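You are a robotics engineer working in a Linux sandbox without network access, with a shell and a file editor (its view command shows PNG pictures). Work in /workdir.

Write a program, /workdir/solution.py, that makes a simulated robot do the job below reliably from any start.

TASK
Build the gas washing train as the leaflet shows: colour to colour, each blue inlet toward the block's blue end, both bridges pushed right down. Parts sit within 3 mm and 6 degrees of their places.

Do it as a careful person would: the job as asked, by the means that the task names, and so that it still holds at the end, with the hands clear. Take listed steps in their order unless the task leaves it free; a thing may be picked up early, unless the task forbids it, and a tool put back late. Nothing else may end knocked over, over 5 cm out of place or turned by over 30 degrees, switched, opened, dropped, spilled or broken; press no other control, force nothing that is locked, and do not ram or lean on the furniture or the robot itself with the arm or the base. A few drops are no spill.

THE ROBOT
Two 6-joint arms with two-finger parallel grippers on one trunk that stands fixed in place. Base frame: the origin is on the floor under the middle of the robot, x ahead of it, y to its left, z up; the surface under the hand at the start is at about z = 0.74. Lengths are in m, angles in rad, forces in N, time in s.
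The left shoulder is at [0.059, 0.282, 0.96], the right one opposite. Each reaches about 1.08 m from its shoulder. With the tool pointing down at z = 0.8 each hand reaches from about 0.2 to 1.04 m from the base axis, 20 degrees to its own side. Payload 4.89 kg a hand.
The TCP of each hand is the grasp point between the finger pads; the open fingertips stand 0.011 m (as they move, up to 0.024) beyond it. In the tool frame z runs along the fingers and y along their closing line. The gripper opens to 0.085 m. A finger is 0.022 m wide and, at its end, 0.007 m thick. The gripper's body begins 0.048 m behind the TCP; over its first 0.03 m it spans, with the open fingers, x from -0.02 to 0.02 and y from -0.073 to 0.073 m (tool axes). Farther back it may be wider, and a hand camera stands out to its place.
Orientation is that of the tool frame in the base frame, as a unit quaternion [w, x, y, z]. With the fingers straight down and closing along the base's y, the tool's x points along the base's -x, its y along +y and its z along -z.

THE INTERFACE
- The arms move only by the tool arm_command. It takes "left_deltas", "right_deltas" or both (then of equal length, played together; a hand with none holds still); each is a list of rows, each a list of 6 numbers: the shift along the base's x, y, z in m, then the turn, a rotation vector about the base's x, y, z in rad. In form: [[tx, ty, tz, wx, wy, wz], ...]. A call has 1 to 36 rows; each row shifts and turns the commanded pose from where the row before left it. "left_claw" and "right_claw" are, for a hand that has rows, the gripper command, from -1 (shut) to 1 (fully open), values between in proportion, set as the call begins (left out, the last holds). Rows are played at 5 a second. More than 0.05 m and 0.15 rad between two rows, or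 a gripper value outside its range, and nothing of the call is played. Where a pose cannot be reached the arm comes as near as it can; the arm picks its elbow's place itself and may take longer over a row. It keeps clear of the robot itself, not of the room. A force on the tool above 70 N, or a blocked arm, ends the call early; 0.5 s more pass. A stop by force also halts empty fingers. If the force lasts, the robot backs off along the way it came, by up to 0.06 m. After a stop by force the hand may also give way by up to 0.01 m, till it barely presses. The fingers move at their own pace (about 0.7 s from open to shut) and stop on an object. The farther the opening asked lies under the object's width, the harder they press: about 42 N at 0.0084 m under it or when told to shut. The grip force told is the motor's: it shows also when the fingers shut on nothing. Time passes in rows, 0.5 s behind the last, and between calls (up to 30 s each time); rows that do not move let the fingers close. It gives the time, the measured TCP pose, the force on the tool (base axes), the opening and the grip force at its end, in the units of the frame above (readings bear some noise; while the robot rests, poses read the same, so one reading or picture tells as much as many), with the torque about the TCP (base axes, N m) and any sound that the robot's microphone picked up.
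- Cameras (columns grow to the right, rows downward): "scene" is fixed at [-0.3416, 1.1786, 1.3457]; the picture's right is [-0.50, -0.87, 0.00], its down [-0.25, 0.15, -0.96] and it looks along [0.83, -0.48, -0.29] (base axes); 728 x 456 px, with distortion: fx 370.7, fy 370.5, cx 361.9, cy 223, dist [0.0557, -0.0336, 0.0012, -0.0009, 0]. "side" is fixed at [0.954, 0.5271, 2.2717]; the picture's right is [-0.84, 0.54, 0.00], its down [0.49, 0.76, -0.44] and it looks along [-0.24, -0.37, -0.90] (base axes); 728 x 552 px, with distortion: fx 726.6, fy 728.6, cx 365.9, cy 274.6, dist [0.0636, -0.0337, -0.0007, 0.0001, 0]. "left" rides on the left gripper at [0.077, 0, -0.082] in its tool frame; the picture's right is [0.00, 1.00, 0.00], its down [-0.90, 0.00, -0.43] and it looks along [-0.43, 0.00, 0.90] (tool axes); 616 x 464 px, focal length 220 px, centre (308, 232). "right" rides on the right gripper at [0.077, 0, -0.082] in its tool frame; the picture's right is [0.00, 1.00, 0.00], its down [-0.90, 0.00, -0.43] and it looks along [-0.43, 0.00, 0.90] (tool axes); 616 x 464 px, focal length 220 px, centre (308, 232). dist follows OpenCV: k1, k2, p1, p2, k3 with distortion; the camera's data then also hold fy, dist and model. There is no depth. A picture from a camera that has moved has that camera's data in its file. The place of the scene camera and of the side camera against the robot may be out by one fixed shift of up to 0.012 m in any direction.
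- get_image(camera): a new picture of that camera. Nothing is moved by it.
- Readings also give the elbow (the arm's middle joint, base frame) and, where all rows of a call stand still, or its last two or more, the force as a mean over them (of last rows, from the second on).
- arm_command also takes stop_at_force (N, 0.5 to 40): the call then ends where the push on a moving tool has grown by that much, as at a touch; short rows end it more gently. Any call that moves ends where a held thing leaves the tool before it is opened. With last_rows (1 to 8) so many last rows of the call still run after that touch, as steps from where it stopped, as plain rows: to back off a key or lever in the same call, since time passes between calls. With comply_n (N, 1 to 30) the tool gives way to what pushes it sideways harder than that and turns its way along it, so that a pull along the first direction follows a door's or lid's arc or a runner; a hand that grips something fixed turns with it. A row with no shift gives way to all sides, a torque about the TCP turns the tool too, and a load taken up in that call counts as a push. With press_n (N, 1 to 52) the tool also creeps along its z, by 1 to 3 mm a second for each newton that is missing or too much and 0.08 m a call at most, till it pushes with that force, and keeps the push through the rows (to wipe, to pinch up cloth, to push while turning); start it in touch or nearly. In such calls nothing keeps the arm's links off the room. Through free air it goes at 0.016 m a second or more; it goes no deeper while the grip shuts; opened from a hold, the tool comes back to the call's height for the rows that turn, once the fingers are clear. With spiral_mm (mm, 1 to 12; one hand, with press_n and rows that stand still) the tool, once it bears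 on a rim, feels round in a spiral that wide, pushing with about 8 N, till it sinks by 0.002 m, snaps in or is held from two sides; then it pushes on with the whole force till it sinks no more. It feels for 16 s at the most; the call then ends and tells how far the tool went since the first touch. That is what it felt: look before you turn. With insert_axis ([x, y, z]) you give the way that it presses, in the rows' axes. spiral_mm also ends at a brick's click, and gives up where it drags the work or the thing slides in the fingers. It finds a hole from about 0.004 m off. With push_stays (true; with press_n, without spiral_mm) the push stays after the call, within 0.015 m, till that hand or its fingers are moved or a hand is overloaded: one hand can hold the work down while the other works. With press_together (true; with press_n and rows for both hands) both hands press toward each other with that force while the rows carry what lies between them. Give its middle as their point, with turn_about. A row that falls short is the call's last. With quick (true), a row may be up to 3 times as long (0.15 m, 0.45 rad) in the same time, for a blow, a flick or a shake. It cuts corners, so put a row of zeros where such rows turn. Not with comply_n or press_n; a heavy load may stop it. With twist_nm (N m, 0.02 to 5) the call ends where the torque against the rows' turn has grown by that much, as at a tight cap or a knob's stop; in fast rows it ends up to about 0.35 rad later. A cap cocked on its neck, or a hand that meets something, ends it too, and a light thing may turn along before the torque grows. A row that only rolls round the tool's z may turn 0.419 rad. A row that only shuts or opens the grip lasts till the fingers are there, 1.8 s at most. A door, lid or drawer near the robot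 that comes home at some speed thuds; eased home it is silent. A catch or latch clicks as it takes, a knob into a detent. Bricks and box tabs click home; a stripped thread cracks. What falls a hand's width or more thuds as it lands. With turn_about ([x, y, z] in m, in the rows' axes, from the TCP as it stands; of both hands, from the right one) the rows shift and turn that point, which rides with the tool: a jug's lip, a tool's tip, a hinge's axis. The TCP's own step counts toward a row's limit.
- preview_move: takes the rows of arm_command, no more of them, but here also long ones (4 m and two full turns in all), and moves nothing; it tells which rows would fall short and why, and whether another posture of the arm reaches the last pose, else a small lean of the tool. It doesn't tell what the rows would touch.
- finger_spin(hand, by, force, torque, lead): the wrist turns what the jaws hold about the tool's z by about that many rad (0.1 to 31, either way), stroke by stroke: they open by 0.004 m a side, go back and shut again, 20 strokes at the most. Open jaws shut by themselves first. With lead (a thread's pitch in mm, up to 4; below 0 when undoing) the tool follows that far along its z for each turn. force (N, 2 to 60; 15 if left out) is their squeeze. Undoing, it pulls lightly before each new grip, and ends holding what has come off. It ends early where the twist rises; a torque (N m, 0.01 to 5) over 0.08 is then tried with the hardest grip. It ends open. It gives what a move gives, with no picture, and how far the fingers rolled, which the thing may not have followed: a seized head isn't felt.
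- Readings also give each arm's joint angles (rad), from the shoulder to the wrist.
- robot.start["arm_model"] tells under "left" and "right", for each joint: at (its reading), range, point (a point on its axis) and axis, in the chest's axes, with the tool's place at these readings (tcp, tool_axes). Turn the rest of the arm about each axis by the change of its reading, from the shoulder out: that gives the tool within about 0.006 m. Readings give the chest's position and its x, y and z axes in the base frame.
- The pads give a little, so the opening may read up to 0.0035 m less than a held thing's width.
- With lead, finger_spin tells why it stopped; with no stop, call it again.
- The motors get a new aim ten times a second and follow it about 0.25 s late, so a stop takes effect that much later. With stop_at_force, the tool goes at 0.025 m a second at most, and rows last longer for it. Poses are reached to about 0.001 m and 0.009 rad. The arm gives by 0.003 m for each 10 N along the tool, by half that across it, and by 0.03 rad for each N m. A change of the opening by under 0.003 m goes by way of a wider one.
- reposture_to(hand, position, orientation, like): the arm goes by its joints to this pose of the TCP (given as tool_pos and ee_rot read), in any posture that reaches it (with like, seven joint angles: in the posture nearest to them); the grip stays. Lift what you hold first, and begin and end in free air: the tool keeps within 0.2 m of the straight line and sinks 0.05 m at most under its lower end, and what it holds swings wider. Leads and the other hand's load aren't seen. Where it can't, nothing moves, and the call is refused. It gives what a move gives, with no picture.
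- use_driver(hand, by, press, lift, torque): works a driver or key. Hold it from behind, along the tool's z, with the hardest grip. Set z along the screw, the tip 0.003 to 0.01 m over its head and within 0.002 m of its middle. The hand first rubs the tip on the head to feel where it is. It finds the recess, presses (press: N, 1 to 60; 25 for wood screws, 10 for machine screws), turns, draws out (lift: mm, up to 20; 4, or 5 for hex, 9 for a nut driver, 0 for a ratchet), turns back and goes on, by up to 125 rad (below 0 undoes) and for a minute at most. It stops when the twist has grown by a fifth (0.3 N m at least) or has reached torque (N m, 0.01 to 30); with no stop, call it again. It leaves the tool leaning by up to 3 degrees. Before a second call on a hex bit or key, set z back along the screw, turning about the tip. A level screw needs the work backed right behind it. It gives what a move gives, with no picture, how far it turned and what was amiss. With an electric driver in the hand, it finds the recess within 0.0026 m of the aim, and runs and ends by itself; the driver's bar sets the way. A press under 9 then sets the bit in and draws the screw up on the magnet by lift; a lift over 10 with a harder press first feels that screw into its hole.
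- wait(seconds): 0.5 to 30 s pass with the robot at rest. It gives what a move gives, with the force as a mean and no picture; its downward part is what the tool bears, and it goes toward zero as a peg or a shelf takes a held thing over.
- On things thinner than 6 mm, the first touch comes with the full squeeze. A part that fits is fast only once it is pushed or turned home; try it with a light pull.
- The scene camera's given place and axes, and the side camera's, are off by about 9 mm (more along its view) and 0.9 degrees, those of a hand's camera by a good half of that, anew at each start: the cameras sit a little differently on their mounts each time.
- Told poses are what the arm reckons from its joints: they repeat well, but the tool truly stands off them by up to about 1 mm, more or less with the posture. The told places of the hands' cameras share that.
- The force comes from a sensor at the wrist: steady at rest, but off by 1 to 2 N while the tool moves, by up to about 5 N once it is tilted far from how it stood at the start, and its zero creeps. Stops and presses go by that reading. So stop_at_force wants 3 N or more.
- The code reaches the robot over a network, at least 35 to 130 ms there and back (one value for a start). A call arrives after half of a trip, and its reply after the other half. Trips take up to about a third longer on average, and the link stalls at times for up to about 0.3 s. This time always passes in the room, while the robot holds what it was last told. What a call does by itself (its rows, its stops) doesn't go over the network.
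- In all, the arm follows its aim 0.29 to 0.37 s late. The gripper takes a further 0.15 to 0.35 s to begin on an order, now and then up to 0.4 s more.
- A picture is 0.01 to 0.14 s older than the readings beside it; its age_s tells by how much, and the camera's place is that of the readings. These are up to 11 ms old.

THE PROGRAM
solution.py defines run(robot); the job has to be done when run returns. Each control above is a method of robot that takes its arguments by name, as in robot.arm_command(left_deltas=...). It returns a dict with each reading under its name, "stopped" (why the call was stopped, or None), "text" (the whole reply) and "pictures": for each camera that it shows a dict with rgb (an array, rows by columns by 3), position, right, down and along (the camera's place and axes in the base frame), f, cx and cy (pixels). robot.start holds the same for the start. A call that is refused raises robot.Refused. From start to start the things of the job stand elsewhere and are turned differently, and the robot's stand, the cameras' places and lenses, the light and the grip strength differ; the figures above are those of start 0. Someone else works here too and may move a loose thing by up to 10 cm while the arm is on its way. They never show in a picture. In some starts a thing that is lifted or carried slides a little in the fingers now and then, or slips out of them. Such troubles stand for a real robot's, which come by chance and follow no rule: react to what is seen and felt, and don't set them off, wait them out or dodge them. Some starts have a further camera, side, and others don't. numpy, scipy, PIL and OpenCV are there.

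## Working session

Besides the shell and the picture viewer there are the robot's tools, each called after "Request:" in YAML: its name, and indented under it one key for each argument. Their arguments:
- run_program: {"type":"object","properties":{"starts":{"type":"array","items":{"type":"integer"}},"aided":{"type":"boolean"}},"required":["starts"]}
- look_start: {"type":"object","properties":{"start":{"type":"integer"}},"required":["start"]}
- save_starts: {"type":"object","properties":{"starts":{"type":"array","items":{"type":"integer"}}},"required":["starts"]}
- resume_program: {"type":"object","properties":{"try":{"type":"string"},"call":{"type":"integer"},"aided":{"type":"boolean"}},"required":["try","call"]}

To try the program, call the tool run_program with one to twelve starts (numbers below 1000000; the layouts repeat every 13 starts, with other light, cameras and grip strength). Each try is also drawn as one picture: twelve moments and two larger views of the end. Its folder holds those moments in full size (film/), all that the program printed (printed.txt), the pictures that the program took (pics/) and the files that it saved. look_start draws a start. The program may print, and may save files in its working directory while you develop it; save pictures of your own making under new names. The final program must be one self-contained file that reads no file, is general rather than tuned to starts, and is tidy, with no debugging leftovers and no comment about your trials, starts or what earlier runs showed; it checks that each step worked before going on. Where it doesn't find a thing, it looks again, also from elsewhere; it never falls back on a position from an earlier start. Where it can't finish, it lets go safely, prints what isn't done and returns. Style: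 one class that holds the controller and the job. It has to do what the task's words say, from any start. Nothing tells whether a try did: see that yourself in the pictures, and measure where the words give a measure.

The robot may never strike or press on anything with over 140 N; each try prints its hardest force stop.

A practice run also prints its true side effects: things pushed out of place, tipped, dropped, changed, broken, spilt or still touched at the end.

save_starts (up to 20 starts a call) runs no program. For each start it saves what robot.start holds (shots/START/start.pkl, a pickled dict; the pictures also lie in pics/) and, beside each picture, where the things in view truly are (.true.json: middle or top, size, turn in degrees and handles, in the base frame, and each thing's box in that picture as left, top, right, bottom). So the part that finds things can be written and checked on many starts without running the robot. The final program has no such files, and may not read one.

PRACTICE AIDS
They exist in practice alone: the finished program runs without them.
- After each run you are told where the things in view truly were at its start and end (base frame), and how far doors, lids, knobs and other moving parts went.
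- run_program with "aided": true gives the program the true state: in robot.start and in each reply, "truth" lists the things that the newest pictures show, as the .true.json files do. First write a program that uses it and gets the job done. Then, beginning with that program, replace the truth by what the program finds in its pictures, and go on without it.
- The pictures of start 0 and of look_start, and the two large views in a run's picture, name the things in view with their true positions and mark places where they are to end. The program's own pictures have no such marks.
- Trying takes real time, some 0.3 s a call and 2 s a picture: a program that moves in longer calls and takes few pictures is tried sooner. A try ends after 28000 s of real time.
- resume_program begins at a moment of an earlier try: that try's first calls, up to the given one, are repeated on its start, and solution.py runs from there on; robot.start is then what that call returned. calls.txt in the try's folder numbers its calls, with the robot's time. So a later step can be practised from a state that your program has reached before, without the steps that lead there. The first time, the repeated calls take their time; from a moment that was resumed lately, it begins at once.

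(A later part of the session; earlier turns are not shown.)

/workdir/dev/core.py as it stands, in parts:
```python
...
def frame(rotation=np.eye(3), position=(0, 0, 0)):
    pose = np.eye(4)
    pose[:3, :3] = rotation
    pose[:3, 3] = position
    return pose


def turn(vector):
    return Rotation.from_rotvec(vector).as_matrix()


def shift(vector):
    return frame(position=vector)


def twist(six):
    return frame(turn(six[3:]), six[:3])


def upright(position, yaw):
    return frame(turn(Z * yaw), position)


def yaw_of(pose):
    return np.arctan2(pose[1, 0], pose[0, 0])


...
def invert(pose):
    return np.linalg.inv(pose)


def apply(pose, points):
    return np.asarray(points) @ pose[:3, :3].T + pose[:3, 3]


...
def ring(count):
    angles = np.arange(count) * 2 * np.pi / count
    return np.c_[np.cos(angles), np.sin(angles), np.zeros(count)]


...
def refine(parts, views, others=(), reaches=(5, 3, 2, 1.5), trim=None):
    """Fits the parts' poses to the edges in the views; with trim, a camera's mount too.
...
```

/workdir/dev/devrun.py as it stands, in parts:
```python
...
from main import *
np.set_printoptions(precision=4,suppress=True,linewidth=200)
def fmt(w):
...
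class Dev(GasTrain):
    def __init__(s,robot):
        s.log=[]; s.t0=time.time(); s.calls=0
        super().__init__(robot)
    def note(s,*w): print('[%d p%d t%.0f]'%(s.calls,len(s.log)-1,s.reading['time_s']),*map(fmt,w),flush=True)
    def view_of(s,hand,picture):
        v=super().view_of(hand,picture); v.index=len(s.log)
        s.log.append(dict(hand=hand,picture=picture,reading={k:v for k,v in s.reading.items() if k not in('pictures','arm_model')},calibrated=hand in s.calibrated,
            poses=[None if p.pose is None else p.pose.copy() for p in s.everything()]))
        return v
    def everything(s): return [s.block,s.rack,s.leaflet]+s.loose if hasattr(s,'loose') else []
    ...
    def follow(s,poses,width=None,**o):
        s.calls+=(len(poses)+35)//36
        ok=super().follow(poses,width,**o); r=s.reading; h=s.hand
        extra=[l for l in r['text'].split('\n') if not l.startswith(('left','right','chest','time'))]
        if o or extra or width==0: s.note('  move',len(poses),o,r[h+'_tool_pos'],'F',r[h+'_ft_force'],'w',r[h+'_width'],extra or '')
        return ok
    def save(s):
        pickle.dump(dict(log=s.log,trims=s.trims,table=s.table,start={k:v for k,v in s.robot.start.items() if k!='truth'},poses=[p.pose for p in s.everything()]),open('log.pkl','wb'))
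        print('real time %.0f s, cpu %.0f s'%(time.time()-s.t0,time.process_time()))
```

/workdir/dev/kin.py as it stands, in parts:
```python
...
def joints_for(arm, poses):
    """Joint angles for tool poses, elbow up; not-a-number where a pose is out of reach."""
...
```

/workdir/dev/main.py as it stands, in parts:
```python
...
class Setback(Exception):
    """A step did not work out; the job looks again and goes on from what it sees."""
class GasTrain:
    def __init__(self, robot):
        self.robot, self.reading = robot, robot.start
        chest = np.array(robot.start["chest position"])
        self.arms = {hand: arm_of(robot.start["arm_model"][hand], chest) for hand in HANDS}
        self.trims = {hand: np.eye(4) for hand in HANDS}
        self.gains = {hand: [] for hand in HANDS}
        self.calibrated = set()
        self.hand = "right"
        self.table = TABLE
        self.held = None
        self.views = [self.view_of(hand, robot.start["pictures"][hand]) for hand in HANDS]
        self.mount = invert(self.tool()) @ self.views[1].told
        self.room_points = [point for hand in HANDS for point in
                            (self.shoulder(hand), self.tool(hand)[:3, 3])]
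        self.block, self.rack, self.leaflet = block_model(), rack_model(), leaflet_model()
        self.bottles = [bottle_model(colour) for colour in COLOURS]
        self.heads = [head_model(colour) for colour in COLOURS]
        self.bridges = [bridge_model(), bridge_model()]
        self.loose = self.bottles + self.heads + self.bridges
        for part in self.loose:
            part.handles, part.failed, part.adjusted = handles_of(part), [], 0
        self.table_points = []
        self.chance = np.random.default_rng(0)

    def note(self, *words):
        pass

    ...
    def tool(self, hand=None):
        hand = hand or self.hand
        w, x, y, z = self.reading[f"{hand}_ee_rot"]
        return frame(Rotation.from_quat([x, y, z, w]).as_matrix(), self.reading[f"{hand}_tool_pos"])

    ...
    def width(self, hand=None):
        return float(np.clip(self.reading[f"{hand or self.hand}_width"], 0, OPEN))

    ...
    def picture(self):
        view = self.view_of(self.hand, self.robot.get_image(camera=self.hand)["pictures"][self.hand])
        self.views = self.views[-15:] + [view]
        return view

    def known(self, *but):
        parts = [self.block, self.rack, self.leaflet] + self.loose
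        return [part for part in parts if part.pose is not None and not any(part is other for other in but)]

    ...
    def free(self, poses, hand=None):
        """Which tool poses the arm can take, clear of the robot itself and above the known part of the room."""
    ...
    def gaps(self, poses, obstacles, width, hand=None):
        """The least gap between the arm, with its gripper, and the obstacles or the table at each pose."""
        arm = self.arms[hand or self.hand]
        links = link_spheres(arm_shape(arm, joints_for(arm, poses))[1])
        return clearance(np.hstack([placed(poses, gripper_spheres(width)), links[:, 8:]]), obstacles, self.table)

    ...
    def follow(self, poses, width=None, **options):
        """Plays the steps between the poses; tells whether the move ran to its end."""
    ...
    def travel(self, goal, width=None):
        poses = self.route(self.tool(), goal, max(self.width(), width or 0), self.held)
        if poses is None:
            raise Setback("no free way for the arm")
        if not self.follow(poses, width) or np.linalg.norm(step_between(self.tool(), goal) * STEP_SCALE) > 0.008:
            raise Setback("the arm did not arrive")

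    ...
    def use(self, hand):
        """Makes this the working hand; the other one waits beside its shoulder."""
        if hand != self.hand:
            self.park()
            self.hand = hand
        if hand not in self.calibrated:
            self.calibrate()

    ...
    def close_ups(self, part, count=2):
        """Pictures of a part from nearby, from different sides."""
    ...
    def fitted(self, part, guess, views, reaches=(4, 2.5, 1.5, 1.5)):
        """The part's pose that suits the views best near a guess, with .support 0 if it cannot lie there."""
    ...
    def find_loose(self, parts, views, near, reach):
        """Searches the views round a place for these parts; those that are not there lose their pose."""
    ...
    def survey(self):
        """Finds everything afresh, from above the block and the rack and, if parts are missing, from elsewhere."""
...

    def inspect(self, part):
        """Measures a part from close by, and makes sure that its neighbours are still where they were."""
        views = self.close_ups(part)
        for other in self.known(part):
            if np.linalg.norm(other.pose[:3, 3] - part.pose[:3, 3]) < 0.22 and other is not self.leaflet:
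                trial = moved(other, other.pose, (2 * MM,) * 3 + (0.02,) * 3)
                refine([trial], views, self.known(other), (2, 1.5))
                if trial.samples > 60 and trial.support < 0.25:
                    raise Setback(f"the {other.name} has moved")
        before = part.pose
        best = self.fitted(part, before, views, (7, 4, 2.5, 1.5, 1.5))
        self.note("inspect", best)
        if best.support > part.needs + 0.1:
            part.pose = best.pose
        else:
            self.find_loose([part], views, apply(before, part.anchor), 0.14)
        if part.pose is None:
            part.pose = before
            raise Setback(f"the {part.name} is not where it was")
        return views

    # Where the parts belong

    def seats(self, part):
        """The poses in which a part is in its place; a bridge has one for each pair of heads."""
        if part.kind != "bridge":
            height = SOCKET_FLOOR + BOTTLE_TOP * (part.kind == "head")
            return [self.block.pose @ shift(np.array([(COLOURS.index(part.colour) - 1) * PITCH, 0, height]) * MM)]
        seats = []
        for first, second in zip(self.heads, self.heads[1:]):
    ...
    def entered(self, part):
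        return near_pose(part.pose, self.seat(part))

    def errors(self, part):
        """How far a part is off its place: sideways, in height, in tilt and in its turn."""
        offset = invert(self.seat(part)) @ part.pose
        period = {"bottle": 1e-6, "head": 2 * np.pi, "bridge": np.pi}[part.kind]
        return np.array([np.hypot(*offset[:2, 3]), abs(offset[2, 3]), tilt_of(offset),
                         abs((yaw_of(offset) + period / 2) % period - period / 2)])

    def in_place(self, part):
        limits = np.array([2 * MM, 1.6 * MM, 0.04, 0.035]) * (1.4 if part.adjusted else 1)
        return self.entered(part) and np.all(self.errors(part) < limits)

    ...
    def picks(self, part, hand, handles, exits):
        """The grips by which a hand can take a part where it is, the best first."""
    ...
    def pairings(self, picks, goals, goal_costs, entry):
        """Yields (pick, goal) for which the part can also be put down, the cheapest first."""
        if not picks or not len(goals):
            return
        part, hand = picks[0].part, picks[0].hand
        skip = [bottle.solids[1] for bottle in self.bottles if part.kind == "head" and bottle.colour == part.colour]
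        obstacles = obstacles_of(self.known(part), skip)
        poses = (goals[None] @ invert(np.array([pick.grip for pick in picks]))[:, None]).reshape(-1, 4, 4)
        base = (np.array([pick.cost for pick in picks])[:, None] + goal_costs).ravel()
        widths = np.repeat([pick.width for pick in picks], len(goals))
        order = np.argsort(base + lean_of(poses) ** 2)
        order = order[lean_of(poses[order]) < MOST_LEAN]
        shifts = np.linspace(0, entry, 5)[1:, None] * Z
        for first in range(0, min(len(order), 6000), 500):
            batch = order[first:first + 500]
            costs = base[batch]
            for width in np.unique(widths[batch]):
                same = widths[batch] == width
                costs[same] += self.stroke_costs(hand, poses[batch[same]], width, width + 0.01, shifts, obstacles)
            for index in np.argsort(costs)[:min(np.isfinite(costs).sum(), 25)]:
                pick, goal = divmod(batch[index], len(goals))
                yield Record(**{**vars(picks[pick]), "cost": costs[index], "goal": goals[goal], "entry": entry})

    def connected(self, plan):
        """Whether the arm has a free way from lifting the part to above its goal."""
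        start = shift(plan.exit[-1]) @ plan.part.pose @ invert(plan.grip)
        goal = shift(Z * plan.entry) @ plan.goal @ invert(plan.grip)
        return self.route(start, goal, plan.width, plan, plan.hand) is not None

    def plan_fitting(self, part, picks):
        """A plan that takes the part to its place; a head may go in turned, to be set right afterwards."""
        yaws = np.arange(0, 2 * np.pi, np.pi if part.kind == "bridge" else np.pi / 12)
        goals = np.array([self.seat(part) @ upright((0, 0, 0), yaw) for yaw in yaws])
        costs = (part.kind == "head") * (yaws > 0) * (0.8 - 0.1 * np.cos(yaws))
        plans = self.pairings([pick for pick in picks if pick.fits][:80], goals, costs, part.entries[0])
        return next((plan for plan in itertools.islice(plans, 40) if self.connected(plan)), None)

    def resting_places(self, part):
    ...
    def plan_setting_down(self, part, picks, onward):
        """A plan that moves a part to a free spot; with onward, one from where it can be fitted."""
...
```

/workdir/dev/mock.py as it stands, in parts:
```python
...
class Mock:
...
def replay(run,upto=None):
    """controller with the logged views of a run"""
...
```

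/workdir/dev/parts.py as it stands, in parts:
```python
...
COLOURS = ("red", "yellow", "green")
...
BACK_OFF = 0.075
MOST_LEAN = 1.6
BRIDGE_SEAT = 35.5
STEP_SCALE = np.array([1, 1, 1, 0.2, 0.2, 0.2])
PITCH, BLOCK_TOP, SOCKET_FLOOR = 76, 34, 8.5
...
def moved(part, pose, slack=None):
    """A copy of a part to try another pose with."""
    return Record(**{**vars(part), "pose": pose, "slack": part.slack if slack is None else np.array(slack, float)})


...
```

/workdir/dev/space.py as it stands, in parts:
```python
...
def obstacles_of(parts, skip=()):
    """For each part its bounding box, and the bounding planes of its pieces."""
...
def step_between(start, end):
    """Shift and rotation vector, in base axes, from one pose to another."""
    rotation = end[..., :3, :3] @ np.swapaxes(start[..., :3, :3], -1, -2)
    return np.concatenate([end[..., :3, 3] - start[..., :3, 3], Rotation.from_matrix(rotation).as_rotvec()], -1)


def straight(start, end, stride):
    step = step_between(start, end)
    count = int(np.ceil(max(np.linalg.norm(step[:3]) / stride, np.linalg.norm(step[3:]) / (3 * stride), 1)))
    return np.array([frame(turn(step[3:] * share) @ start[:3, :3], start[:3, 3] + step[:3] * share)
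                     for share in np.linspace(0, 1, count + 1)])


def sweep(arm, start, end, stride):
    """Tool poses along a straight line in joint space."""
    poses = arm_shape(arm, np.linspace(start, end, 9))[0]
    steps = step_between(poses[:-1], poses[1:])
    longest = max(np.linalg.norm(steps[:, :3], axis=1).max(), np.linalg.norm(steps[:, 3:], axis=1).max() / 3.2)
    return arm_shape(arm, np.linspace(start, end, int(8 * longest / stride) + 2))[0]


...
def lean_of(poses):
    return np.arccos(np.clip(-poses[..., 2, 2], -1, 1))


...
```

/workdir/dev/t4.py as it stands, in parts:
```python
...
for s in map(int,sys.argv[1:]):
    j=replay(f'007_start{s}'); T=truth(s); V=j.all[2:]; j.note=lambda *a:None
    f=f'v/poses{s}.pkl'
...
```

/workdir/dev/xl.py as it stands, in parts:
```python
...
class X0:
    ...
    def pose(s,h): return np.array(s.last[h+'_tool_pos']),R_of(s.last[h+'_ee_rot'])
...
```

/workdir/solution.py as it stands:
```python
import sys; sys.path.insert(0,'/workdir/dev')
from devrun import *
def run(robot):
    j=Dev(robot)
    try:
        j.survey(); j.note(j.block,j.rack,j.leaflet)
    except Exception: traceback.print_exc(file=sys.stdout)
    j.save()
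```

```bash
cd /workdir; python3 - <<'E'
import pickle,sys
sys.path.insert(0,'dev')
from mock import *
for s in (0,5,17):
    try: st=pickle.load(open(f'shots/{s}/start.pkl','rb'))
    except Exception as e: continue
    m=Mock(s); j=Dev(m)
    for k,h in enumerate(HANDS): print(s,h,step_between(j.mount,invert(j.tool(h))@j.views[k].told)*1000)
print(j.arms['right'].limits, j.mount)
D=pickle.load(open('runs/007_start4/log.pkl','rb'))
print(D['log'][3]['reading'])
E
cat runs/006_start4/solution.py | head -80; cat runs/006_start4/printed.txt | cut -c1-260 | tail -50
```

```text
0 left [ 0.4008 -1.5524  0.7     0.5813 -0.7603 -0.7115]
0 right [0. 0. 0. 0. 0. 0.]
5 left [ 0.6266  1.3459  0.5081 -0.0572 -1.6311 -0.5837]
5 right [0. 0. 0. 0. 0. 0.]
17 left [ 0.6     1.6     0.4     1.0156 -0.8046  0.1293]
17 right [0. 0. 0. 0. 0. 0.]
[[-2.9671  2.9671]
 [-1.6581  1.9548]
 [ 0.0349  2.8623]
 [-1.1519  4.7648]
 [-2.9671  2.9671]
 [-3.0543  3.0543]] [[ 0.0009 -0.9026 -0.4305  0.0769]
 [ 1.      0.0015 -0.0009 -0.0007]
 [ 0.0014 -0.4305  0.9026 -0.0819]
 [ 0.      0.      0.      1.    ]]
{'stopped': None, 'text': "time_s: 11.5\nleft_tool_pos: [0.3597, 0.42, 1.1603]\nleft_ee_rot: [0.0, 0.0, 1.0, 0.0]\nleft_ft_force: [-0.4, -0.2, -0.1]\nleft_torque: [0.03, -0.07, 0.0]\nleft_width: 0.0853\nleft_grasp_force: 0.0\nleft_joint angles: [-0.464, -0.534, 0.0, 1.909, 1.375, 1.569, -0.464]\nleft_elbow: [-0.1311, 0.3171, 1.3262]\nright_tool_pos: [0.5159, -0.0491, 1.06]\nright_ee_rot: [0.071, 0.317, 0.946, -0.024]\nright_ft_force: [0.5, -0.3, 0.0]\nright_torque: [0.02, 0.07, -0.01]\nright_width: 0.0853\nright_grasp_force: 0.0\nright_joint angles: [0.511, 0.194, 0.0, 1.592, 1.847, 1.709, 1.154]\nright_elbow: [0.1281, -0.3738, 1.377]\nright joints allow a turn about the tool's z of: [1.745, -4.189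]\nchest position: [-0.0001, 0.0001, 0.96]\nchest axes: [[1.0, 0.0, 0.0], [0.0, 1.0, 0.0], [0.0, 0.0, 1.0]]", 'time_s': 11.5, 'left_tool_pos': [0.3597, 0.42, 1.1603], 'left_ee_rot': [0.0, 0.0, 1.0, 0.0], 'left_ft_force': [-0.4, -0.2, -0.1], 'left_torque': [0.03, -0.07, 0.0], 'left_width': 0.0853, 'left_grasp_force': 0.0, 'left_joint angles': [-0.464, -0.534, 0.0, 1.909, 1.375, 1.569, -0.464], 'left_elbow': [-0.1311, 0.3171, 1.3262], 'right_tool_pos': [0.5159, -0.0491, 1.06], 'right_ee_rot': [0.071, 0.317, 0.946, -0.024], 'right_ft_force': [0.5, -0.3, 0.0], 'right_torque': [0.02, 0.07, -0.01], 'right_width': 0.0853, 'right_grasp_force': 0.0, 'right_joint angles': [0.511, 0.194, 0.0, 1.592, 1.847, 1.709, 1.154], 'right_elbow': [0.1281, -0.3738, 1.377], "right joints allow a turn about the tool's z of": [1.745, -4.189], 'chest position': [-0.0001, 0.0001, 0.96], 'chest axes': [[1.0, 0.0, 0.0], [0.0, 1.0, 0.0], [0.0, 0.0, 1.0]], 'truth': [{'name': 'bottle block', 'centre': [0.641, -0.14, 0.757], 'size': [0.248, 0.076, 0.034], 'yaw': -46.0, 'tilt': 0, 'foot_top_z': [0.74, 0.774]}, {'name': 'red banded gas bottle', 'centre': [0.622, -0.315, 0.792], 'size': [0.042, 0.042, 0.105], 'yaw': -5.0, 'tilt': 0, 'foot_top_z': [0.74, 0.845]}, {'name': 'red bottle head', 'centre': [0.672, 0.216, 0.756], 'size': [0.045, 0.034, 0.097], 'yaw': 18.0, 'tilt': 90, 'foot_top_z': [0.73, 0.783]}, {'name': 'yellow banded gas bottle', 'centre': [0.471, -0.129, 0.792], 'size': [0.042, 0.042, 0.105], 'yaw': -36.0, 'tilt': 0, 'foot_top_z': [0.74, 0.845]}, {'name': 'yellow bottle head', 'centre': [0.574, 0.047, 0.823], 'size': [0.045, 0.034, 0.137], 'yaw': -45.0, 'tilt': 0, 'foot_top_z': [0.755, 0.892]}, {'name': 'green banded gas bottle', 'centre': [0.483, 0.039, 0.792], 'size': [0.042, 0.042, 0.105],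 'yaw': -43.0, 'tilt': 0, 'foot_top_z': [0.74, 0.845]}, {'name': 'green bottle head', 'centre': [0.613, 0.087, 0.823], 'size': [0.045, 0.034, 0.137], 'yaw': -45.0, 'tilt': 0, 'foot_top_z': [0.755, 0.892]}, {'name': 'glass bridge', 'centre': [0.641, 0.003, 0.781], 'size': [0.058, 0.016, 0.046], 'yaw': 45.0, 'tilt': 0, 'foot_top_z': [0.758, 0.804]}, {'name': 'glass bridge', 'centre': [0.66, 0.177, 0.763], 'size': [0.058, 0.016, 0.046], 'yaw': -45.0, 'tilt': 0, 'foot_top_z': [0.74, 0.786]}, {'name': 'head rack', 'centre': [0.638, 0.062, 0.79], 'size': [0.125, 0.17, 0.1], 'yaw': -45.0, 'tilt': 0, 'foot_top_z': [0.74, 0.84]}]}
import sys; sys.path.insert(0,'/workdir/dev')
from xl import *
from parts import *
from du import mkview
def run(robot):
    x=Ex(robot); h='right'; trim=np.eye(4)
    def view():
        x.pic(h); _,st,r=x.log[-1]; return mkview(h,st,r['pictures'][h],trim)
    def obs(): x.pic('left')
    def down(d,step=.002,**kw):
        n=int(np.ceil(abs(d)/step)); x.cmd(h,[[0,0,-d/n]]*n,tag='down %.3f'%d,**kw)
    def show(p): print('   ',p.name,np.round(p.pose[:3,3],4),np.round(Rotation.from_matrix(p.pose[:3,:3]).as_euler('xyz',degrees=True),1),round(p.support,2),p.samples)
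    def claw(w): x.cmd(h,[[0]],max(-1,w/.0852*2-1),tag='claw')
    b=block_model(); b.pose=upright([0.641,-0.14,0.74],np.radians(-46))@shift([.002,0,0]); b.slack[2]=FREE
    V=[]
    for yaw,pit in[(0,0),(90,20),(-90,20),(-45,-15),(-120,0)]:
        x.look(h,b.pose[:3,3]+[0,0,.034],tool(yaw,pit),.3); x.log.pop(); V.append(view())
    refine([b],V,reaches=(12,8,5,3,2,1.5,1.5),trim=trim); show(b); print(trim)
    bots={}
    for c,p,k in(('yellow',[.471,-.129,.7395],0),('green',[.483,.039,.7395],1)):
        t=bottle_model(c); t.pose=shift(p); bots[c]=t
        x.jgo(h,np.array(p)+[0,0,.15],tool(-46),claw=.5); v=view(); refine([t],V+[v],[b]); show(t)
        x.jgo(h,t.pose[:3,3]+[0,0,.056+.0225],tool(-46)); claw(0)
        x.cmd(h,[[0,0,.03]]*5+[[0]],tag='lift')
        S=apply(b.pose,[k*.076,0,0])
        x.jgo(h,S+[0,0,.0785+.10],tool(-46)); x.jgo(h,S+[0,0,.0785+.044],tool(-46))
        v=view(); t.pose=shift(x.T(h)[:3,3]-[0,0,.0785]); t.slack=np.array([.003,.003,.001,.01,.01,0]); refine([t],[v],[b]); show(t); print('socket',S)
        down(.05,.004,stop_at_force=8); view(); claw(.06); x.cmd(h,[[0,0,.03]]*3+[[0]]); v=view()
        t.pose=shift(S+[0,0,.006]); t.slack=np.array([FREE,FREE,FREE,0,0,0]); refine([t],[v],[b]); show(t)
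        x.cmd(h,[[0,0,.03]]*2+[[0]])
    hs={}
    for c,p,k in(('yellow',[.574,.047,.84],0),('green',[.613,.087,.84],1)):
        t=head_model(c); t.pose=upright(p,np.radians(-45)); hs[c]=t
        x.jgo(h,np.array(p)+[0,0,.16],tool(-45),claw=.3); x.jgo(h,np.array(p)+[0,0,.09],tool(-45)); v=view(); refine([t],V+[v],[b]); show(t)
        x.jgo(h,t.pose[:3,3]+[0,0,.002+.0234],tool(-45)); claw(0); rel=invert(x.T(h))@t.pose
        down(-.02,.004); x.cmd(h,[[0,0,.03]]*4+[[0]],tag='lift')
        S=apply(b.pose,[k*.076,0,0])
        x.jgo(h,S+[0,0,.0254+.111+.095],tool(-46)); x.jgo(h,S+[0,0,.0254+.111+.03],tool(-46))
        v=view(); t.pose=x.T(h)@rel; refine([t],[v],[b]); show(t); print('socket',S)
        down(.04,.002,stop_at_force=5); view(); down(.005,.001,stop_at_force=10); claw(.05); x.cmd(h,[[0,0,.03]]*2+[[0]]); v=view()
        t.pose=upright(S+[0,0,.111],np.radians(-46)); refine([t],[v],[b]); show(t)
        x.cmd(h,[[0,0,.03]]*2+[[0]])
    M=apply(b.pose,[.038,0,.16])
    R=tool(-46-70,-50); 
    try: x.jgo('left',[.6,.1,1.1],tool(-46)); 
    except AssertionError as e: print(e)
    t=bridge_model(); t.pose=upright([.641,.003,.758],np.radians(45))
    x.jgo('left',[.45,.3,1.15],tool(0))
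    x.jgo(h,[.641,.003,1.0],tool(45),claw=-.5); x.jgo(h,[.641,.003,.88],tool(45)); v=view(); refine([t],V+[v],[b]); show(t)
    x.jgo(h,t.pose[:3,3]+[0,0,.034+.0245],tool(45)); claw(0); rel=invert(x.T(h))@t.pose
    for i in range(4): down(-.005,.001)
    x.cmd(h,[[0,0,.03]]*6+[[0]],tag='lift')
    x.jgo(h,M+[0,0,.0585+.05],tool(-46)); x.jgo(h,M+[0,0,.0585+.012],tool(-46)); v=view()
    t.pose=x.T(h)@rel; refine([t,hs['yellow'],hs['green']],[v],[b]); [show(q) for q in(t,hs['yellow'],hs['green'])]
    A=apply(hs['yellow'].pose,[.017,0,.052]); B=apply(hs['green'].pose,[-.017,0,.052]); print(A,B,np.linalg.norm(A-B))
    d=(A+B)/2-t.pose[:3,3]; print('corr',d)
    x.cmd(h,[[d[0],d[1],0],[0]]); down(.007)
    for i in range(11): down(.002,.001,stop_at_force=15)
    view(); claw(.025); x.cmd(h,[[0,0,.02]]*2+[[0]]); v=view()
    t.pose=upright((A+B)/2-[0,0,.014],np.radians(-46)); refine([t,hs['yellow'],hs['green']],[v],[b]); [show(q) for q in(t,hs['yellow'],hs['green'])]
    x.cmd(h,[[0,0,.03]]*3+[[0]])
    x.look(h,M,tool(44,-50),.2)
    x.save()
lift [0.6123 0.086  1.005 ] None F [-0.4, -0.4, -0.1] T [0.05, -0.07, -0.01] w 0.0335 38.1 90.9 []
jgo err [ 0.0003 -0.0003 -0.    ] [ 0.6961 -0.1968  0.972 ] None F [0.0, -0.1, 0.3] T [-0.01, 0.0, 0.01] w 0.0335 38.1 93.5 []
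jgo err [-0.0002  0.0005  0.0004] [ 0.6956 -0.196   0.9074] None F [-0.5, 0.0, 0.8] T [0.0, -0.07, 0.0] w 0.0335 37.5 94.8 []
    green head [ 0.6948 -0.1961  0.8855] [ -0.5  -2.3 -44.2] 0.36 134
socket [ 0.6958 -0.1965  0.7406]
down 0.040 [ 0.696  -0.196   0.8674] None F [-0.7, 0.1, 0.2] T [-0.02, -0.11, 0.01] w 0.0335 37.9 99.7 []
down 0.005 [ 0.6962 -0.196   0.8621] None F [0.0, -0.1, 0.5] T [0.01, -0.03, 0.03] w 0.0335 38.1 101.5 []
claw [ 0.6961 -0.196   0.8621] None F [0.0, -0.1, 0.9] T [0.02, -0.02, 0.04] w 0.05 0.0 102.9 []
 [ 0.696  -0.1961  0.9224] None F [-0.4, 0.2, 0.0] T [-0.02, -0.07, 0.0] w 0.05 0.2 104.2 []
    green head [ 0.6423 -0.1424  1.0648] [ -4.2   4.  -51.4] 0.0 0
 [ 0.6956 -0.1962  0.9827] None F [-0.5, 0.3, -0.4] T [-0.05, -0.08, 0.01] w 0.05 0.0 105.7 []
jgo err [-0.0005 -0.0002 -0.0002] [0.5995 0.0998 1.0998] None F [-0.2, -0.2, -0.2] T [0.03, -0.03, 0.0] w 0.0853 0.0 108.0 []
jgo err [ 0.      0.0005 -0.0002] [0.45   0.3005 1.1498] None F [0.4, -0.7, -0.1] T [0.11, 0.04, 0.01] w 0.0853 0.1 110.5 []
jgo err [-0.0001 -0.0005 -0.0006] [0.6409 0.0025 0.9994] None F [-0.2, -0.8, 0.1] T [0.11, -0.03, -0.01] w 0.0213 0.1 114.1 []
jgo err [ 0.0003 -0.0002 -0.0001] [0.6413 0.0028 0.8799] None F [-0.1, -0.5, 0.8] T [0.07, -0.03, 0.02] w 0.0213 0.0 115.8 []
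    bridge [0.6398 0.0021 0.7586] [-0.3  0.4 45.4] 0.94 320
jgo err [-0.0002  0.0004  0.0005] [0.6396 0.0025 0.8176] None F [0.1, -0.8, 0.9] T [0.1, 0.0, 0.03] w 0.0213 0.0 117.3 []
claw [0.6397 0.0025 0.8176] None F [-0.2, -0.9, 0.5] T [0.12, -0.08, 0.0] w 0.0088 37.7 118.6 []
down -0.005 [0.6397 0.0028 0.8228] None F [0.6, -0.4, 0.3] T [0.04, 0.08, -0.01] w 0.0088 37.7 120.3 []
down -0.005 [0.6396 0.0027 0.8277] None F [-0.6, -0.6, 0.4] T [0.1, -0.09, -0.01] w 0.0088 38.0 122.1 []
down -0.005 [0.6394 0.0027 0.8327] None F [0.0, -0.5, -0.2] T [0.07, -0.01, -0.01] w 0.0088 37.5 123.8 []
down -0.005 [0.6395 0.0025 0.8377] None F [0.2, -0.2, 0.1] T [0.05, 0.01, -0.01] w 0.0088 38.1 125.6 []
lift [0.6394 0.0025 1.0176] None F [0.2, 0.0, 0.3] T [0.01, 0.03, -0.01] w 0.0088 37.7 127.7 []
jgo err [ 0.0001 -0.0001  0.0004] [ 0.6693 -0.1694  1.0095] None F [-0.4, 0.3, 0.0] T [-0.04, -0.05, 0.01] w 0.0088 37.7 131.2 []
jgo err [ 0.0003  0.0003 -0.0007] [ 0.6695 -0.169   0.9704] None F [0.0, -0.7, 0.9] T [0.11, -0.02, 0.02] w 0.0088 38.1 132.4 []
    bridge [ 0.6687 -0.1699  0.9113] [  0.9   2.  -47.9] 0.82 79
    yellow head [ 0.6426 -0.1432  0.8543] [ -3.   -0.1 -31.1] 0.76 118
    green head [ 0.6423 -0.1424  1.0648] [ -4.2   4.  -51.4] 0.0 0
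[ 0.6585 -0.1496  0.9062] [ 0.6369 -0.1296  1.1177] 0.21346170932820166
corr [-0.021   0.0303  0.1007]
 [ 0.6484 -0.139   0.9707] None F [-0.6, -0.7, 0.5] T [0.12, -0.13, 0.01] w 0.0088 37.6 133.6 []
down 0.007 [ 0.6489 -0.1392  0.9658] None F [-0.4, -0.6, 5.2] T [0.01, -0.1, 0.01] w 0.0088 37.1 135.2 []
down 0.002 [ 0.6487 -0.1387  0.9657] None F [0.3, -0.9, 9.2] T [-0.04, 0.0, 0.01] w 0.0088 37.8 136.3 []
down 0.002 [ 0.6489 -0.1391  0.9656] None F [-0.6, -0.3, 13.4] T [0.05, -0.12, -0.01] w 0.0088 37.9 137.4 []
down 0.002 [ 0.6495 -0.1381  0.965 ] None F [0.0, 0.6, 16.8] T [0.06, -0.03, 0.0] w 0.0088 38.1 138.6 []
down 0.002 [ 0.6482 -0.139   0.9589] None F [0.7, 0.3, 6.9] T [-0.1, 0.09, 0.02] w 0.0092 37.4 139.7 []
down 0.002 [ 0.649  -0.1385  0.9569] None F [0.9, 0.6, 8.0] T [-0.03, 0.03, 0.02] w 0.0092 37.9 140.8 []
down 0.002 [ 0.6492 -0.1389  0.9555] None F [1.1, 0.6, 8.3] T [-0.06, 0.08, 0.01] w 0.0092 38.0 141.9 []
down 0.002 [ 0.6489 -0.1388  0.9525] None F [0.4, 0.4, 7.4] T [-0.05, 0.0, 0.02] w 0.0092 37.6 143.1 []
down 0.002 [ 0.6497 -0.1383  0.9507] None F [1.0, 0.7, 8.0] T [-0.06, 0.04, 0.03] w 0.0095 37.2 144.2 []
down 0.002 [ 0.649  -0.1381  0.9489] None F [1.8, 1.6, 7.7] T [-0.03, 0.06, 0.01] w 0.0095 37.7 145.4 []
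down 0.002 [ 0.6491 -0.1383  0.9466] None F [2.1, 1.7, 6.6] T [-0.05, -0.05, 0.02] w 0.0095 37.6 146.5 []
down 0.002 [ 0.6493 -0.1383  0.9442] None F [1.9, 1.3, 6.2] T [0.01, -0.07, 0.02] w 0.0095 38.0 147.6 []
claw [ 0.6497 -0.1379  0.9443] None F [-0.9, 0.0, 0.6] T [0.01, -0.13, 0.0] w 0.0248 0.1 150.0 []
 [ 0.6483 -0.1391  0.9811] None F [0.0, -0.6, 0.3] T [0.08, 0.0, -0.01] w 0.0248 0.0 151.3 ['heard: thud']
    bridge [ 0.6477 -0.1396  0.998 ] [  0.   0. -46.] 0.0 66
    yellow head [ 0.6433 -0.1417  0.8539] [ -0.3   0.2 -35.1] 0.8 123
    green head [ 0.6423 -0.1424  1.0648] [ -4.2   4.  -51.4] 0.0 0
 [ 0.6481 -0.1393  1.0715] None F [-0.4, -0.5, 0.1] T [0.07, -0.07, -0.02] w 0.0248 0.0 153.0 []
jgo err [ 0.0002  0.0004 -0.0006] [ 0.6109 -0.2254  0.9565] None F [1.6, -0.8, 1.7] T [-0.02, 0.24, 0.12] w 0.0248 0.0 157.1 []
```

```bash
cd /workdir; python3 - <<'E'
import pickle,sys
sys.path.insert(0,'dev')
from mock import *
nom=frame(Rotation.from_matrix(np.array([[0,-.9026,-.4305],[1,0,0],[0,-.4305,.9026]])).as_matrix(),(.077,0,-.082))
np.set_printoptions(precision=1)
for s in (0,4,5):
    j=replay(f'007_start{s}')
    print(s, 'trim',step_between(np.eye(4),j.trims['right'])*1000)
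    for e,v in zip(j.D['log'],j.all):
        j.reading=e['reading']; h=e['hand']
        print('  ',h,step_between(nom,invert(j.tool(h))@v.told)*1000, 'base', (v.told@invert(nom))[:3,3]*1000-j.tool(h)[:3,3]*1000, 'age',e['picture'].get('age_s'))
E
```

```text
0 trim [-0.7  2.2 -7.9 -7.2 -4.3 -5.6]
   left [-0.4 -1.1  0.6 -0.3 -1.  -0. ] base [ 0.5 -1.1 -0.5] age 0.028
   right [-0.8  0.5 -0.1 -0.8 -0.2  0.7] base [0.8 0.5 0.1] age 0.034
   right [ 0.3  0.4 -0.3  0.   2.4 -0.5] base [0.5 0.4 0.2] age 0.047
   right [-0.5  0.3 -0.2 -2.   1.7  0.5] base [0.5 0.2 0.1] age 0.044
   right [-0.4  0.2 -0.2 -0.5 -1.2 -0.6] base [0.4 0.5 0.2] age 0.02
   right [-0.3 -0.6  0.1  0.8 -1.2 -1.1] base [ 0.5  0.5 -0. ] age 0.03
   right [ 0.2 -0.6  0.   1.6  0.5 -0. ] base [0.6 0.5 0. ] age 0.027
   right [ 0.1 -0.5 -0.3  1.6  1.  -0.3] base [0.3 0.6 0.2] age 0.03
   right [-0.5 -0.8 -0.1 -0.9 -0.2 -1.2] base [0.7 0.5 0.1] age 0.017
   right [-0.4  0.4 -0.3 -1.7 -1.2  0.1] base [0.5 0.5 0.4] age 0.036
   right [ 0.4  0.7 -0.5 -2.7  1.6  0.6] base [0.8 0.6 0.4] age 0.033
4 trim [-0.4  2.4  3.2 -5.7 -4.4  4.9]
   left [ 0.2  1.   0.6  1.3  1.  -1.7] base [-0.3  1.  -0.7] age 0.025
   right [ 0.1 -0.5 -0.3  0.2  1.2 -1. ] base [-0.2 -0.4  0.2] age 0.037
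   right [-0.5 -0.   0.3  1.9 -1.3 -1.2] base [-0.2 -0.5 -0.3] age 0.029
   right [-0.4 -0.4  0.1  1.   0.3 -1.9] base [ 0.  -0.5 -0.1] age 0.048
   right [ 0.5 -0.6  0.2 -0.7  1.7 -1.8] base [-0.4 -0.6 -0.2] age 0.043
   right [ 0.1  0.4 -0.2 -0.2 -0.5 -0.7] base [-0.4 -0.1  0.2] age 0.039
   right [ 0.3  0.4  0.  -0.5 -1.6 -1.7] base [-0.2 -0.6  0.1] age 0.034
   right [-0.4  0.6 -0.4 -1.3  0.9 -1. ] base [-0.5 -0.7  0.4] age 0.019
   right [ 0.8  0.  -0.1 -0.4  0.4 -1.3] base [-0.3 -0.8  0.1] age 0.047
   right [-0.2 -0.5 -0.2 -0.9  2.8 -1.4] base [-0.1 -0.3  0. ] age 0.018
   right [-0.8 -0.3 -0.1  0.7  0.3 -2.6] base [-0.1 -0.8  0.1] age 0.026
5 trim [ 2.7  3.  -0.3 -2.9 -3.1 -1.4]
   left [ 0.5  0.8  0.4  0.2  0.7 -0.8] base [-0.6  0.8 -0.5] age 0.042
   right [-0.1 -0.5 -0.1  0.3  2.3 -0.2] base [-0.1 -0.6 -0.1] age 0.024
   right [ 0.7  0.1  0.2 -1.3 -0.5 -0.8] base [-0.1 -0.8 -0.1] age 0.031
   right [ 0.3 -0.2 -0.1 -0.4  0.9 -1. ] base [-0.2 -0.3  0. ] age 0.032
   right [-0.  -0.5  0.1  0.3 -0.1  0.5] base [-0.2 -0.5 -0.1] age 0.043
   right [-0.7  0.1  0.1  0.2 -1.  -1.1] base [ 0.2 -0.7  0.1] age 0.034
   right [-0.2  0.5 -0.   1.3 -1.7 -0.5] base [-0.  -0.6  0.1] age 0.025
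   right [-0.8  0.3  0.2  1.1 -0.5 -1. ] base [-0.3 -0.9 -0.1] age 0.035
   right [-0.7 -0.2 -0.2  1.3  1.7 -1.6] base [ 0.3 -0.5  0. ] age 0.046
   right [ 0.1 -0.1  0.1 -0.6  1.3 -0.4] base [-0.2 -0.2 -0.2] age 0.015
   right [ 0.4  0.4 -0.1 -1.4 -0.6  0.4] base [-0.2 -0.6  0.2] age 0.026
```

```bash
cd /workdir; python3 - <<'E'
p='dev/parts.py'; s=open(p).read()
s=s.replace("MOST_LEAN = 1.6\n","MOST_LEAN = 1.6\nCAMERA_MOUNT = frame(turn(Y * -0.445) @ turn(Z * np.pi / 2), (0.077, 0, -0.082))\n")
open(p,'w').write(s)
p='dev/main.py'; s=open(p).read()
s=s.replace("        self.mount = invert(self.tool()) @ self.views[1].told\n","")
s=s.replace("self.mount","CAMERA_MOUNT")
s=s.replace('''        self.views = self.views[-15:] + [view]
        return view
''','''        view.tool = view.told @ invert(CAMERA_MOUNT)
        if self.held:
            self.held.part.pose = view.tool @ self.held.grip
        self.views = self.views[-15:] + [view]
        return view
''')
old=s[s.index("    def inspect(self"):s.index("    # Where the parts belong")]
new='''    def confirm(self, views, near, *but):
        """Makes sure that the things round a place are still where they were."""
        for part in self.known(self.leaflet, *but):
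            if np.linalg.norm(part.pose[:3, 3] - near) < 0.22:
                trial = moved(part, part.pose, (2 * MM,) * 3 + (0.02,) * 3)
                refine([trial], views, self.known(part), (2, 1.5))
                if trial.samples > 50 and trial.support < 0.25:
                    self.note("moved", trial)
                    raise Setback(f"the {part.name} has moved")

    def inspect(self, part, views=()):
        """Measures a part from close by."""
        views = list(views) + self.close_ups(part)
        before = part.pose
        best = self.fitted(part, before, views, (7, 4, 2.5, 1.5, 1.5))
        self.note("inspect", best)
        if best.support > part.needs + 0.1:
            part.pose = best.pose
        else:
            self.find_loose([part], views, apply(before, part.anchor), 0.14)
        if part.pose is None:
            part.pose = before
            raise Setback(f"the {part.name} is not where it was")
        self.confirm(views, part.pose[:3, 3], part)

'''
s=s.replace(old,new)
s+='''
    # Handling

    def slide(self, step, stride, force):
        """Shifts the tool in rows of this length; tells whether it got there without meeting that force."""
        return self.follow(straight(np.eye(4), shift(step), stride), stop_at_force=force)

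    def set_fingers(self, width):
        self.follow(self.tool()[None], width)

    def check_grip(self):
        """Makes sure that the fingers still hold the part by the piece that was planned."""
        plan = self.held
        if not -3.5 * MM < self.width() - plan.width < 2.5 * MM:
            raise Setback(f"the {plan.part.name} is not held as it should be")

    def grasp(self, plan):
        part = plan.part
        self.travel(part.pose @ invert(plan.grip) @ shift(-Z * BACK_OFF), plan.opening)
        view = self.picture()
        self.confirm([view], part.pose[:3, 3])
        trial = moved(part, part.pose, (0.3 * MM,) * 3 + (0.002,) * 3)
        refine([trial], [view], self.known(part), (2, 1.5))
        self.note("hover", part, trial)
        part.pose = trial.pose
        grip = part.pose @ invert(plan.grip)
        above = grip @ shift(-Z * (BACK_OFF - 0.01))
        part.failed.append(plan.grip)
        if not self.follow(np.vstack([straight(view.tool, above, 0.005), straight(above, grip, 0.005)[1:]]),
                           stop_at_force=6):
            raise Setback(f"the fingers met something at the {part.name}")
        self.held = plan
        self.set_fingers(0)
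        self.check_grip()

    def lift(self):
        plan = self.held
        if not self.follow(np.array([shift(step) for step in [0 * Z] + list(plan.exit)]), stop_at_force=12):
            raise Setback(f"the {plan.part.name} did not come free")
        plan.exit = [0 * Z]
        self.gauge()

    def hosts(self, part):
        """The things that a part goes into or onto."""
        if part.kind == "bottle":
            return [self.block]
        if part.kind == "head":
            return [self.bottles[COLOURS.index(part.colour)]]
        return sorted(self.heads, key=lambda head: np.linalg.norm(head.pose[:2, 3] - part.pose[:2, 3]))[:2]

    def gauge(self, hosts=()):
        """Measures in one picture how the part sits in the fingers, and where its hosts are."""
        self.check_grip()
        plan, view = self.held, self.picture()
        part = plan.part
        firm = moved(part, part.pose, (0.3 * MM, 0.3 * MM, 0.2 * MM, 0.004, 0.004, 0.01))
        firm.basis = plan.basis
        refine([firm], [view], self.known(part), (3, 2, 1.5))
        trials = []
        for pivot, slide in itertools.product((0, -0.15, 0.15), (0, -4 * MM, 4 * MM)):
            guess = part.pose @ plan.basis @ twist(np.r_[0, 0, slide, 0, pivot, 0]) @ invert(plan.basis)
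            trials.append(moved(firm, guess, (3 * MM, 0.3 * MM, 3 * MM, 0.02, 0.1, 0.1)))
            refine(trials[-1:], [view], self.known(part), (8, 5, 3, 2, 1.5))
            if max(firm.support, trials[-1].support) > 0.8:
                break
        slipped = max(trials, key=lambda trial: trial.support)
        best = slipped if slipped.support > firm.support + 0.08 else firm
        self.note("gauge", firm, "firm", step_between(part.pose, firm.pose) * 1000, "\\n        slipped", slipped,
                  step_between(part.pose, slipped.pose) * 1000)
        if best.support < 0.35:
            raise Setback(f"the {part.name} is not to be seen in the fingers")
        part.pose, plan.grip = best.pose, invert(view.tool) @ best.pose
        for host in hosts:
            trial = moved(host, host.pose, (0.3 * MM, 0.3 * MM, 0.1 * MM, 0, 0, 0.005))
            refine([trial], [view], self.known(host), (3, 2, 1.5))
            self.note("   host", trial, step_between(host.pose, trial.pose) * 1000)
            if trial.samples > 30 and trial.support < 0.3:
                raise Setback(f"the {host.name} has moved")
            host.pose = trial.pose
        return view

    def goal_of(self, plan):
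        """The part's place as it is known now, with the turn that the plan gives the part."""
        seat = min(self.seats(plan.part), key=lambda seat: np.linalg.norm(seat[:3, 3] - plan.goal[:3, 3]))
        return seat @ upright((0, 0, 0), plan.turn)

    def line_up(self, plan, height, aside=0 * Z):
        """Brings the held part to stand straight above its place."""
        part = plan.part
        for _ in range(4):
            view = self.gauge(self.hosts(part))
            target = shift(Z * height + aside) @ self.goal_of(plan)
            error = step_between(part.pose, target)
            self.note("   error", error * 1000)
            if np.all(np.abs(error) < (0.35 * MM, 0.35 * MM, 1.5 * MM, 0.012, 0.012, 0.012)):
                break
            if not self.follow(straight(view.tool, target @ invert(plan.grip), 0.004), stop_at_force=6):
                raise Setback(f"the {part.name} met something above its place")
        return part.pose[2, 3] - self.goal_of(plan)[2, 3]

    def press_home(self, plan, height):
        """Lowers the held part until it bears; tells whether that is at the depth of its place."""
        top = self.tool()[2, 3]
        self.slide(-Z * (height + 3 * MM), 1 * MM, 5)
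        self.note("   left", (height - top + self.tool()[2, 3]) * 1000)
        self.gauge()
        left = plan.part.pose[2, 3] - self.goal_of(plan)[2, 3]
        self.note("   seen", left * 1000)
        return left < 2 * MM

    def release(self):
        plan, self.held = self.held, None
        self.set_fingers(plan.width + 0.01)
        if not self.slide(-self.tool()[:3, 2] * BACK_OFF, 0.005, 6):
            raise Setback(f"the fingers caught on the {plan.part.name}")

    def fit(self, plan):
        """Carries the held part to its place and puts it in."""
        part = plan.part
        self.travel(shift(Z * plan.entry) @ plan.goal @ invert(plan.grip))
        for height, lower in zip(part.entries, part.entries[1:]):
            if not self.slide(Z * (lower - self.line_up(plan, height)), 0.005, 5):
                raise Setback(f"the {part.name} met something above its place")
        for aside in [0 * Z] + list(ring(4) @ self.block.pose[:3, :3].T * 1.2 * MM):
            height = self.line_up(plan, part.entries[-1], aside)
            top = self.tool()[2, 3]
            if self.press_home(plan, height):
                return
            self.slide(Z * (top - self.tool()[2, 3]), 0.004, 25)
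        raise Setback(f"the {part.name} does not go in")

    def set_down(self, plan):
        """Carries the held part to a free spot and lowers it onto the table."""
        self.travel(shift(Z * plan.entry) @ plan.goal @ invert(plan.grip))
        view = self.gauge()
        self.confirm([view], plan.goal[:3, 3], plan.part)
        self.follow(straight(view.tool, shift(Z * 0.012) @ plan.goal @ invert(plan.grip), 0.005), stop_at_force=4)
        self.slide(-Z * 0.016, 1 * MM, 3)
        plan.part.pose = self.tool() @ plan.grip

    def adjust(self, part):
        """Grips a part that is in its place from above, and turns and pushes it right."""
        arm, obstacles = self.arms[self.hand], obstacles_of(self.known(part))
        lift, seat = shift(Z * 1.5 * MM * (part.kind != "bridge")), self.seat(part)
        own_turn = yaw_of(invert(seat) @ part.pose)
        own_turn = {"bottle": own_turn, "head": 0, "bridge": np.pi * round(own_turn / np.pi)}[part.kind]
        goal, plans = seat @ upright((0, 0, 0), own_turn), []
        for pick in self.picks(part, self.hand, part.handles[:1], [Record(shifts=[lift[:3, 3]], cost=0)])[:30]:
            joints = joints_for(arm, lift @ np.array([part.pose, goal]) @ invert(pick.grip))
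            if pick.grip[2, 2] < -0.99 and np.isfinite(joints).all():
                poses = sweep(arm, *joints, 0.02)
                gap = self.gaps(poses, obstacles, pick.width + 0.01).min()
                if self.free(poses).all() and gap > 1 * MM:
                    plans.append(Record(**vars(pick), goal=goal, turn=own_turn, total=pick.cost + 0.02 * len(poses)))
        if not plans:
            raise Setback(f"the {part.name} cannot be set right")
        plan = min(plans, key=lambda plan: plan.total)
        part.adjusted += 1
        self.grasp(plan)
        self.slide(lift[:3, 3], 1 * MM, 25)
        view = self.gauge()
        joints = joints_for(arm, np.array([view.tool, lift @ goal @ invert(plan.grip)]))
        self.follow(sweep(arm, *joints, 0.025))
        self.press_home(plan, self.line_up(plan, lift[2, 3]))

    def advance(self, part):
        """Does the next thing that brings a part nearer to its place."""
        self.inspect(part)
        if self.in_place(part):
            return
        if self.entered(part) and part.adjusted < 3:
            self.adjust(part)
        else:
            plan, fitting = self.plan(part)
            self.note("PLAN", plan.part, plan.hand, fitting, plan.cost, "lean", lean_of(plan.part.pose @ invert(plan.grip)),
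                      lean_of(plan.goal @ invert(plan.grip)))
            if plan.hand != self.hand or plan.part is not part:
                self.use(plan.hand)
                self.inspect(plan.part)
            part = plan.part
            self.grasp(plan)
            self.lift()
            plan = fitting and self.plan_fitting(part, [plan]) or self.plan_setting_down(part, [plan], True) or plan
            self.held = plan
            (self.fit if hasattr(plan, "turn") else self.set_down)(plan)
            part.failed, part.adjusted = [], 0
        self.release()
        self.inspect(part)
        self.note("RESULT", part, self.entered(part) and self.errors(part) * 1000)

    def build(self):
        self.survey()
        for _ in range(40):
            part = next((part for part in self.loose if not self.in_place(part)), None)
            if part is None:
                break
            self.advance(part)
'''
s=s.replace('''        return next((plan for plan in itertools.islice(plans, 40) if self.connected(plan)), None)
''','''        plan = next((plan for plan in itertools.islice(plans, 40) if self.connected(plan)), None)
        if plan:
            plan.turn = yaw_of(invert(self.seat(part)) @ plan.goal)
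        return plan
''')
s=s.replace('''                yield Record(**{**vars(picks[pick]), "cost": costs[index], "goal": goals[goal], "entry": entry})''',
'''                yield Record(**{**vars(picks[pick]), "cost": costs[index], "goal": goals[goal], "entry": entry, "turn": None})''')
s=s.replace('(self.fit if hasattr(plan, "turn") else self.set_down)(plan)','(self.set_down if plan.turn is None else self.fit)(plan)')
open(p,'w').write(s)

p='dev/devrun.py'; s=open(p).read()
s=s.replace("    def note(s,*w): print('[%d p%d t%.0f]'%(s.calls,len(s.log)-1,s.reading['time_s']),*map(fmt,w),flush=True)",
"    def note(s,*w): print('[%d p%d t%.0f]'%(s.calls,len(s.log)-1,s.reading['time_s']),*map(fmt,w),flush=True,file=s.out)")
s=s.replace("s.log=[]; s.t0=time.time(); s.calls=0","s.log=[]; s.t0=time.time(); s.calls=0; s.out=sys.stdout if type(robot).__name__=='Mock' else open('notes.txt','w')")
s=s.replace("np.set_printoptions(precision=4,","np.set_printoptions(precision=1,")
s=s.replace("s.note('  move',len(poses),o,r[h+'_tool_pos'],'F',r[h+'_ft_force'],'w',r[h+'_width'],extra or '')","s.note('  move',len(poses),o,r[h+'_tool_pos'],'F',r[h+'_ft_force'],'w',r[h+'_width'],r['stopped'] or '',extra or '')")
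s=s.replace("poses=[None if p.pose","held=s.held and dict(vars(s.held),part=[p is s.held.part for p in s.everything()].index(True)),\n            poses=[None if p.pose")
s+='''def develop(robot,job=None):
    j=Dev(robot)
    try: (job or Dev.build)(j)
    except Exception as e:
        j.note(traceback.format_exc()); print('EXC',repr(e))
    j.save()
'''
open(p,'w').write(s)
E
cat > solution.py <<'E'
import sys; sys.path.insert(0,'/workdir/dev')
from devrun import *
def run(robot): develop(robot)
E
python3 -c "
import sys; sys.path.insert(0,'dev')
from devrun import *
np.set_printoptions(precision=4)
print(CAMERA_MOUNT)"
```

```text
[[ 0.     -0.9026 -0.4305  0.077 ]
 [ 1.      0.      0.      0.    ]
 [ 0.     -0.4305  0.9026 -0.082 ]
 [ 0.      0.      0.      1.    ]]
```

Request:
run_program:
  starts: [7]
  aided: true

```text
start 7: the program ran to its end; ended at 425 s after 219 calls; force stops 0; side effects: train head yellow is still touched; picture: runs/008_start7/film.png
truly, at the start (base frame, m): bottle block middle [0.419, -0.572, 0.757], turned 85.0 degrees; red banded gas bottle middle [0.475, -0.766, 0.792], turned 55.0 degrees; red bottle head middle [0.651, -0.422, 0.843], turned -90.0 degrees; yellow banded gas bottle middle [0.418, -0.395, 0.792], turned 84.0 degrees; yellow bottle head middle [0.758, -0.503, 0.755], turned -167.0 degrees; green banded gas bottle middle [0.328, -0.39, 0.792], turned 101.0 degrees; green bottle head middle [0.595, -0.422, 0.823], turned -90.0 degrees; glass bridge middle [0.523, -0.481, 0.775], turned -29.0 degrees; glass bridge middle [0.66, -0.494, 0.775], turned 26.0 degrees; head rack middle [0.595, -0.457, 0.79], turned -90.0 degrees
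truly, at the end (base frame, m): bottle block middle [0.419, -0.572, 0.757], turned 85.0 degrees; red banded gas bottle middle [0.412, -0.645, 0.801], turned -25.0 degrees; red bottle head middle [0.412, -0.645, 0.857], turned 85.0 degrees; yellow banded gas bottle middle [0.42, -0.571, 0.801], turned -132.0 degrees; yellow bottle head middle [0.42, -0.571, 0.864], turned 84.0 degrees; green banded gas bottle middle [0.427, -0.494, 0.801], turned -54.0 degrees; green bottle head middle [0.595, -0.422, 0.823], turned -90.0 degrees; glass bridge middle [0.523, -0.481, 0.775], turned -29.0 degrees; glass bridge middle [0.66, -0.494, 0.775], turned 26.0 degrees; head rack middle [0.595, -0.458, 0.79], turned -90.0 degrees; gas train leaflet middle [0.758, -0.762, 0.873], turned -125.0 degrees
EXC Setback('the yellow head does not go in')
real time 578 s, cpu 35 s
```

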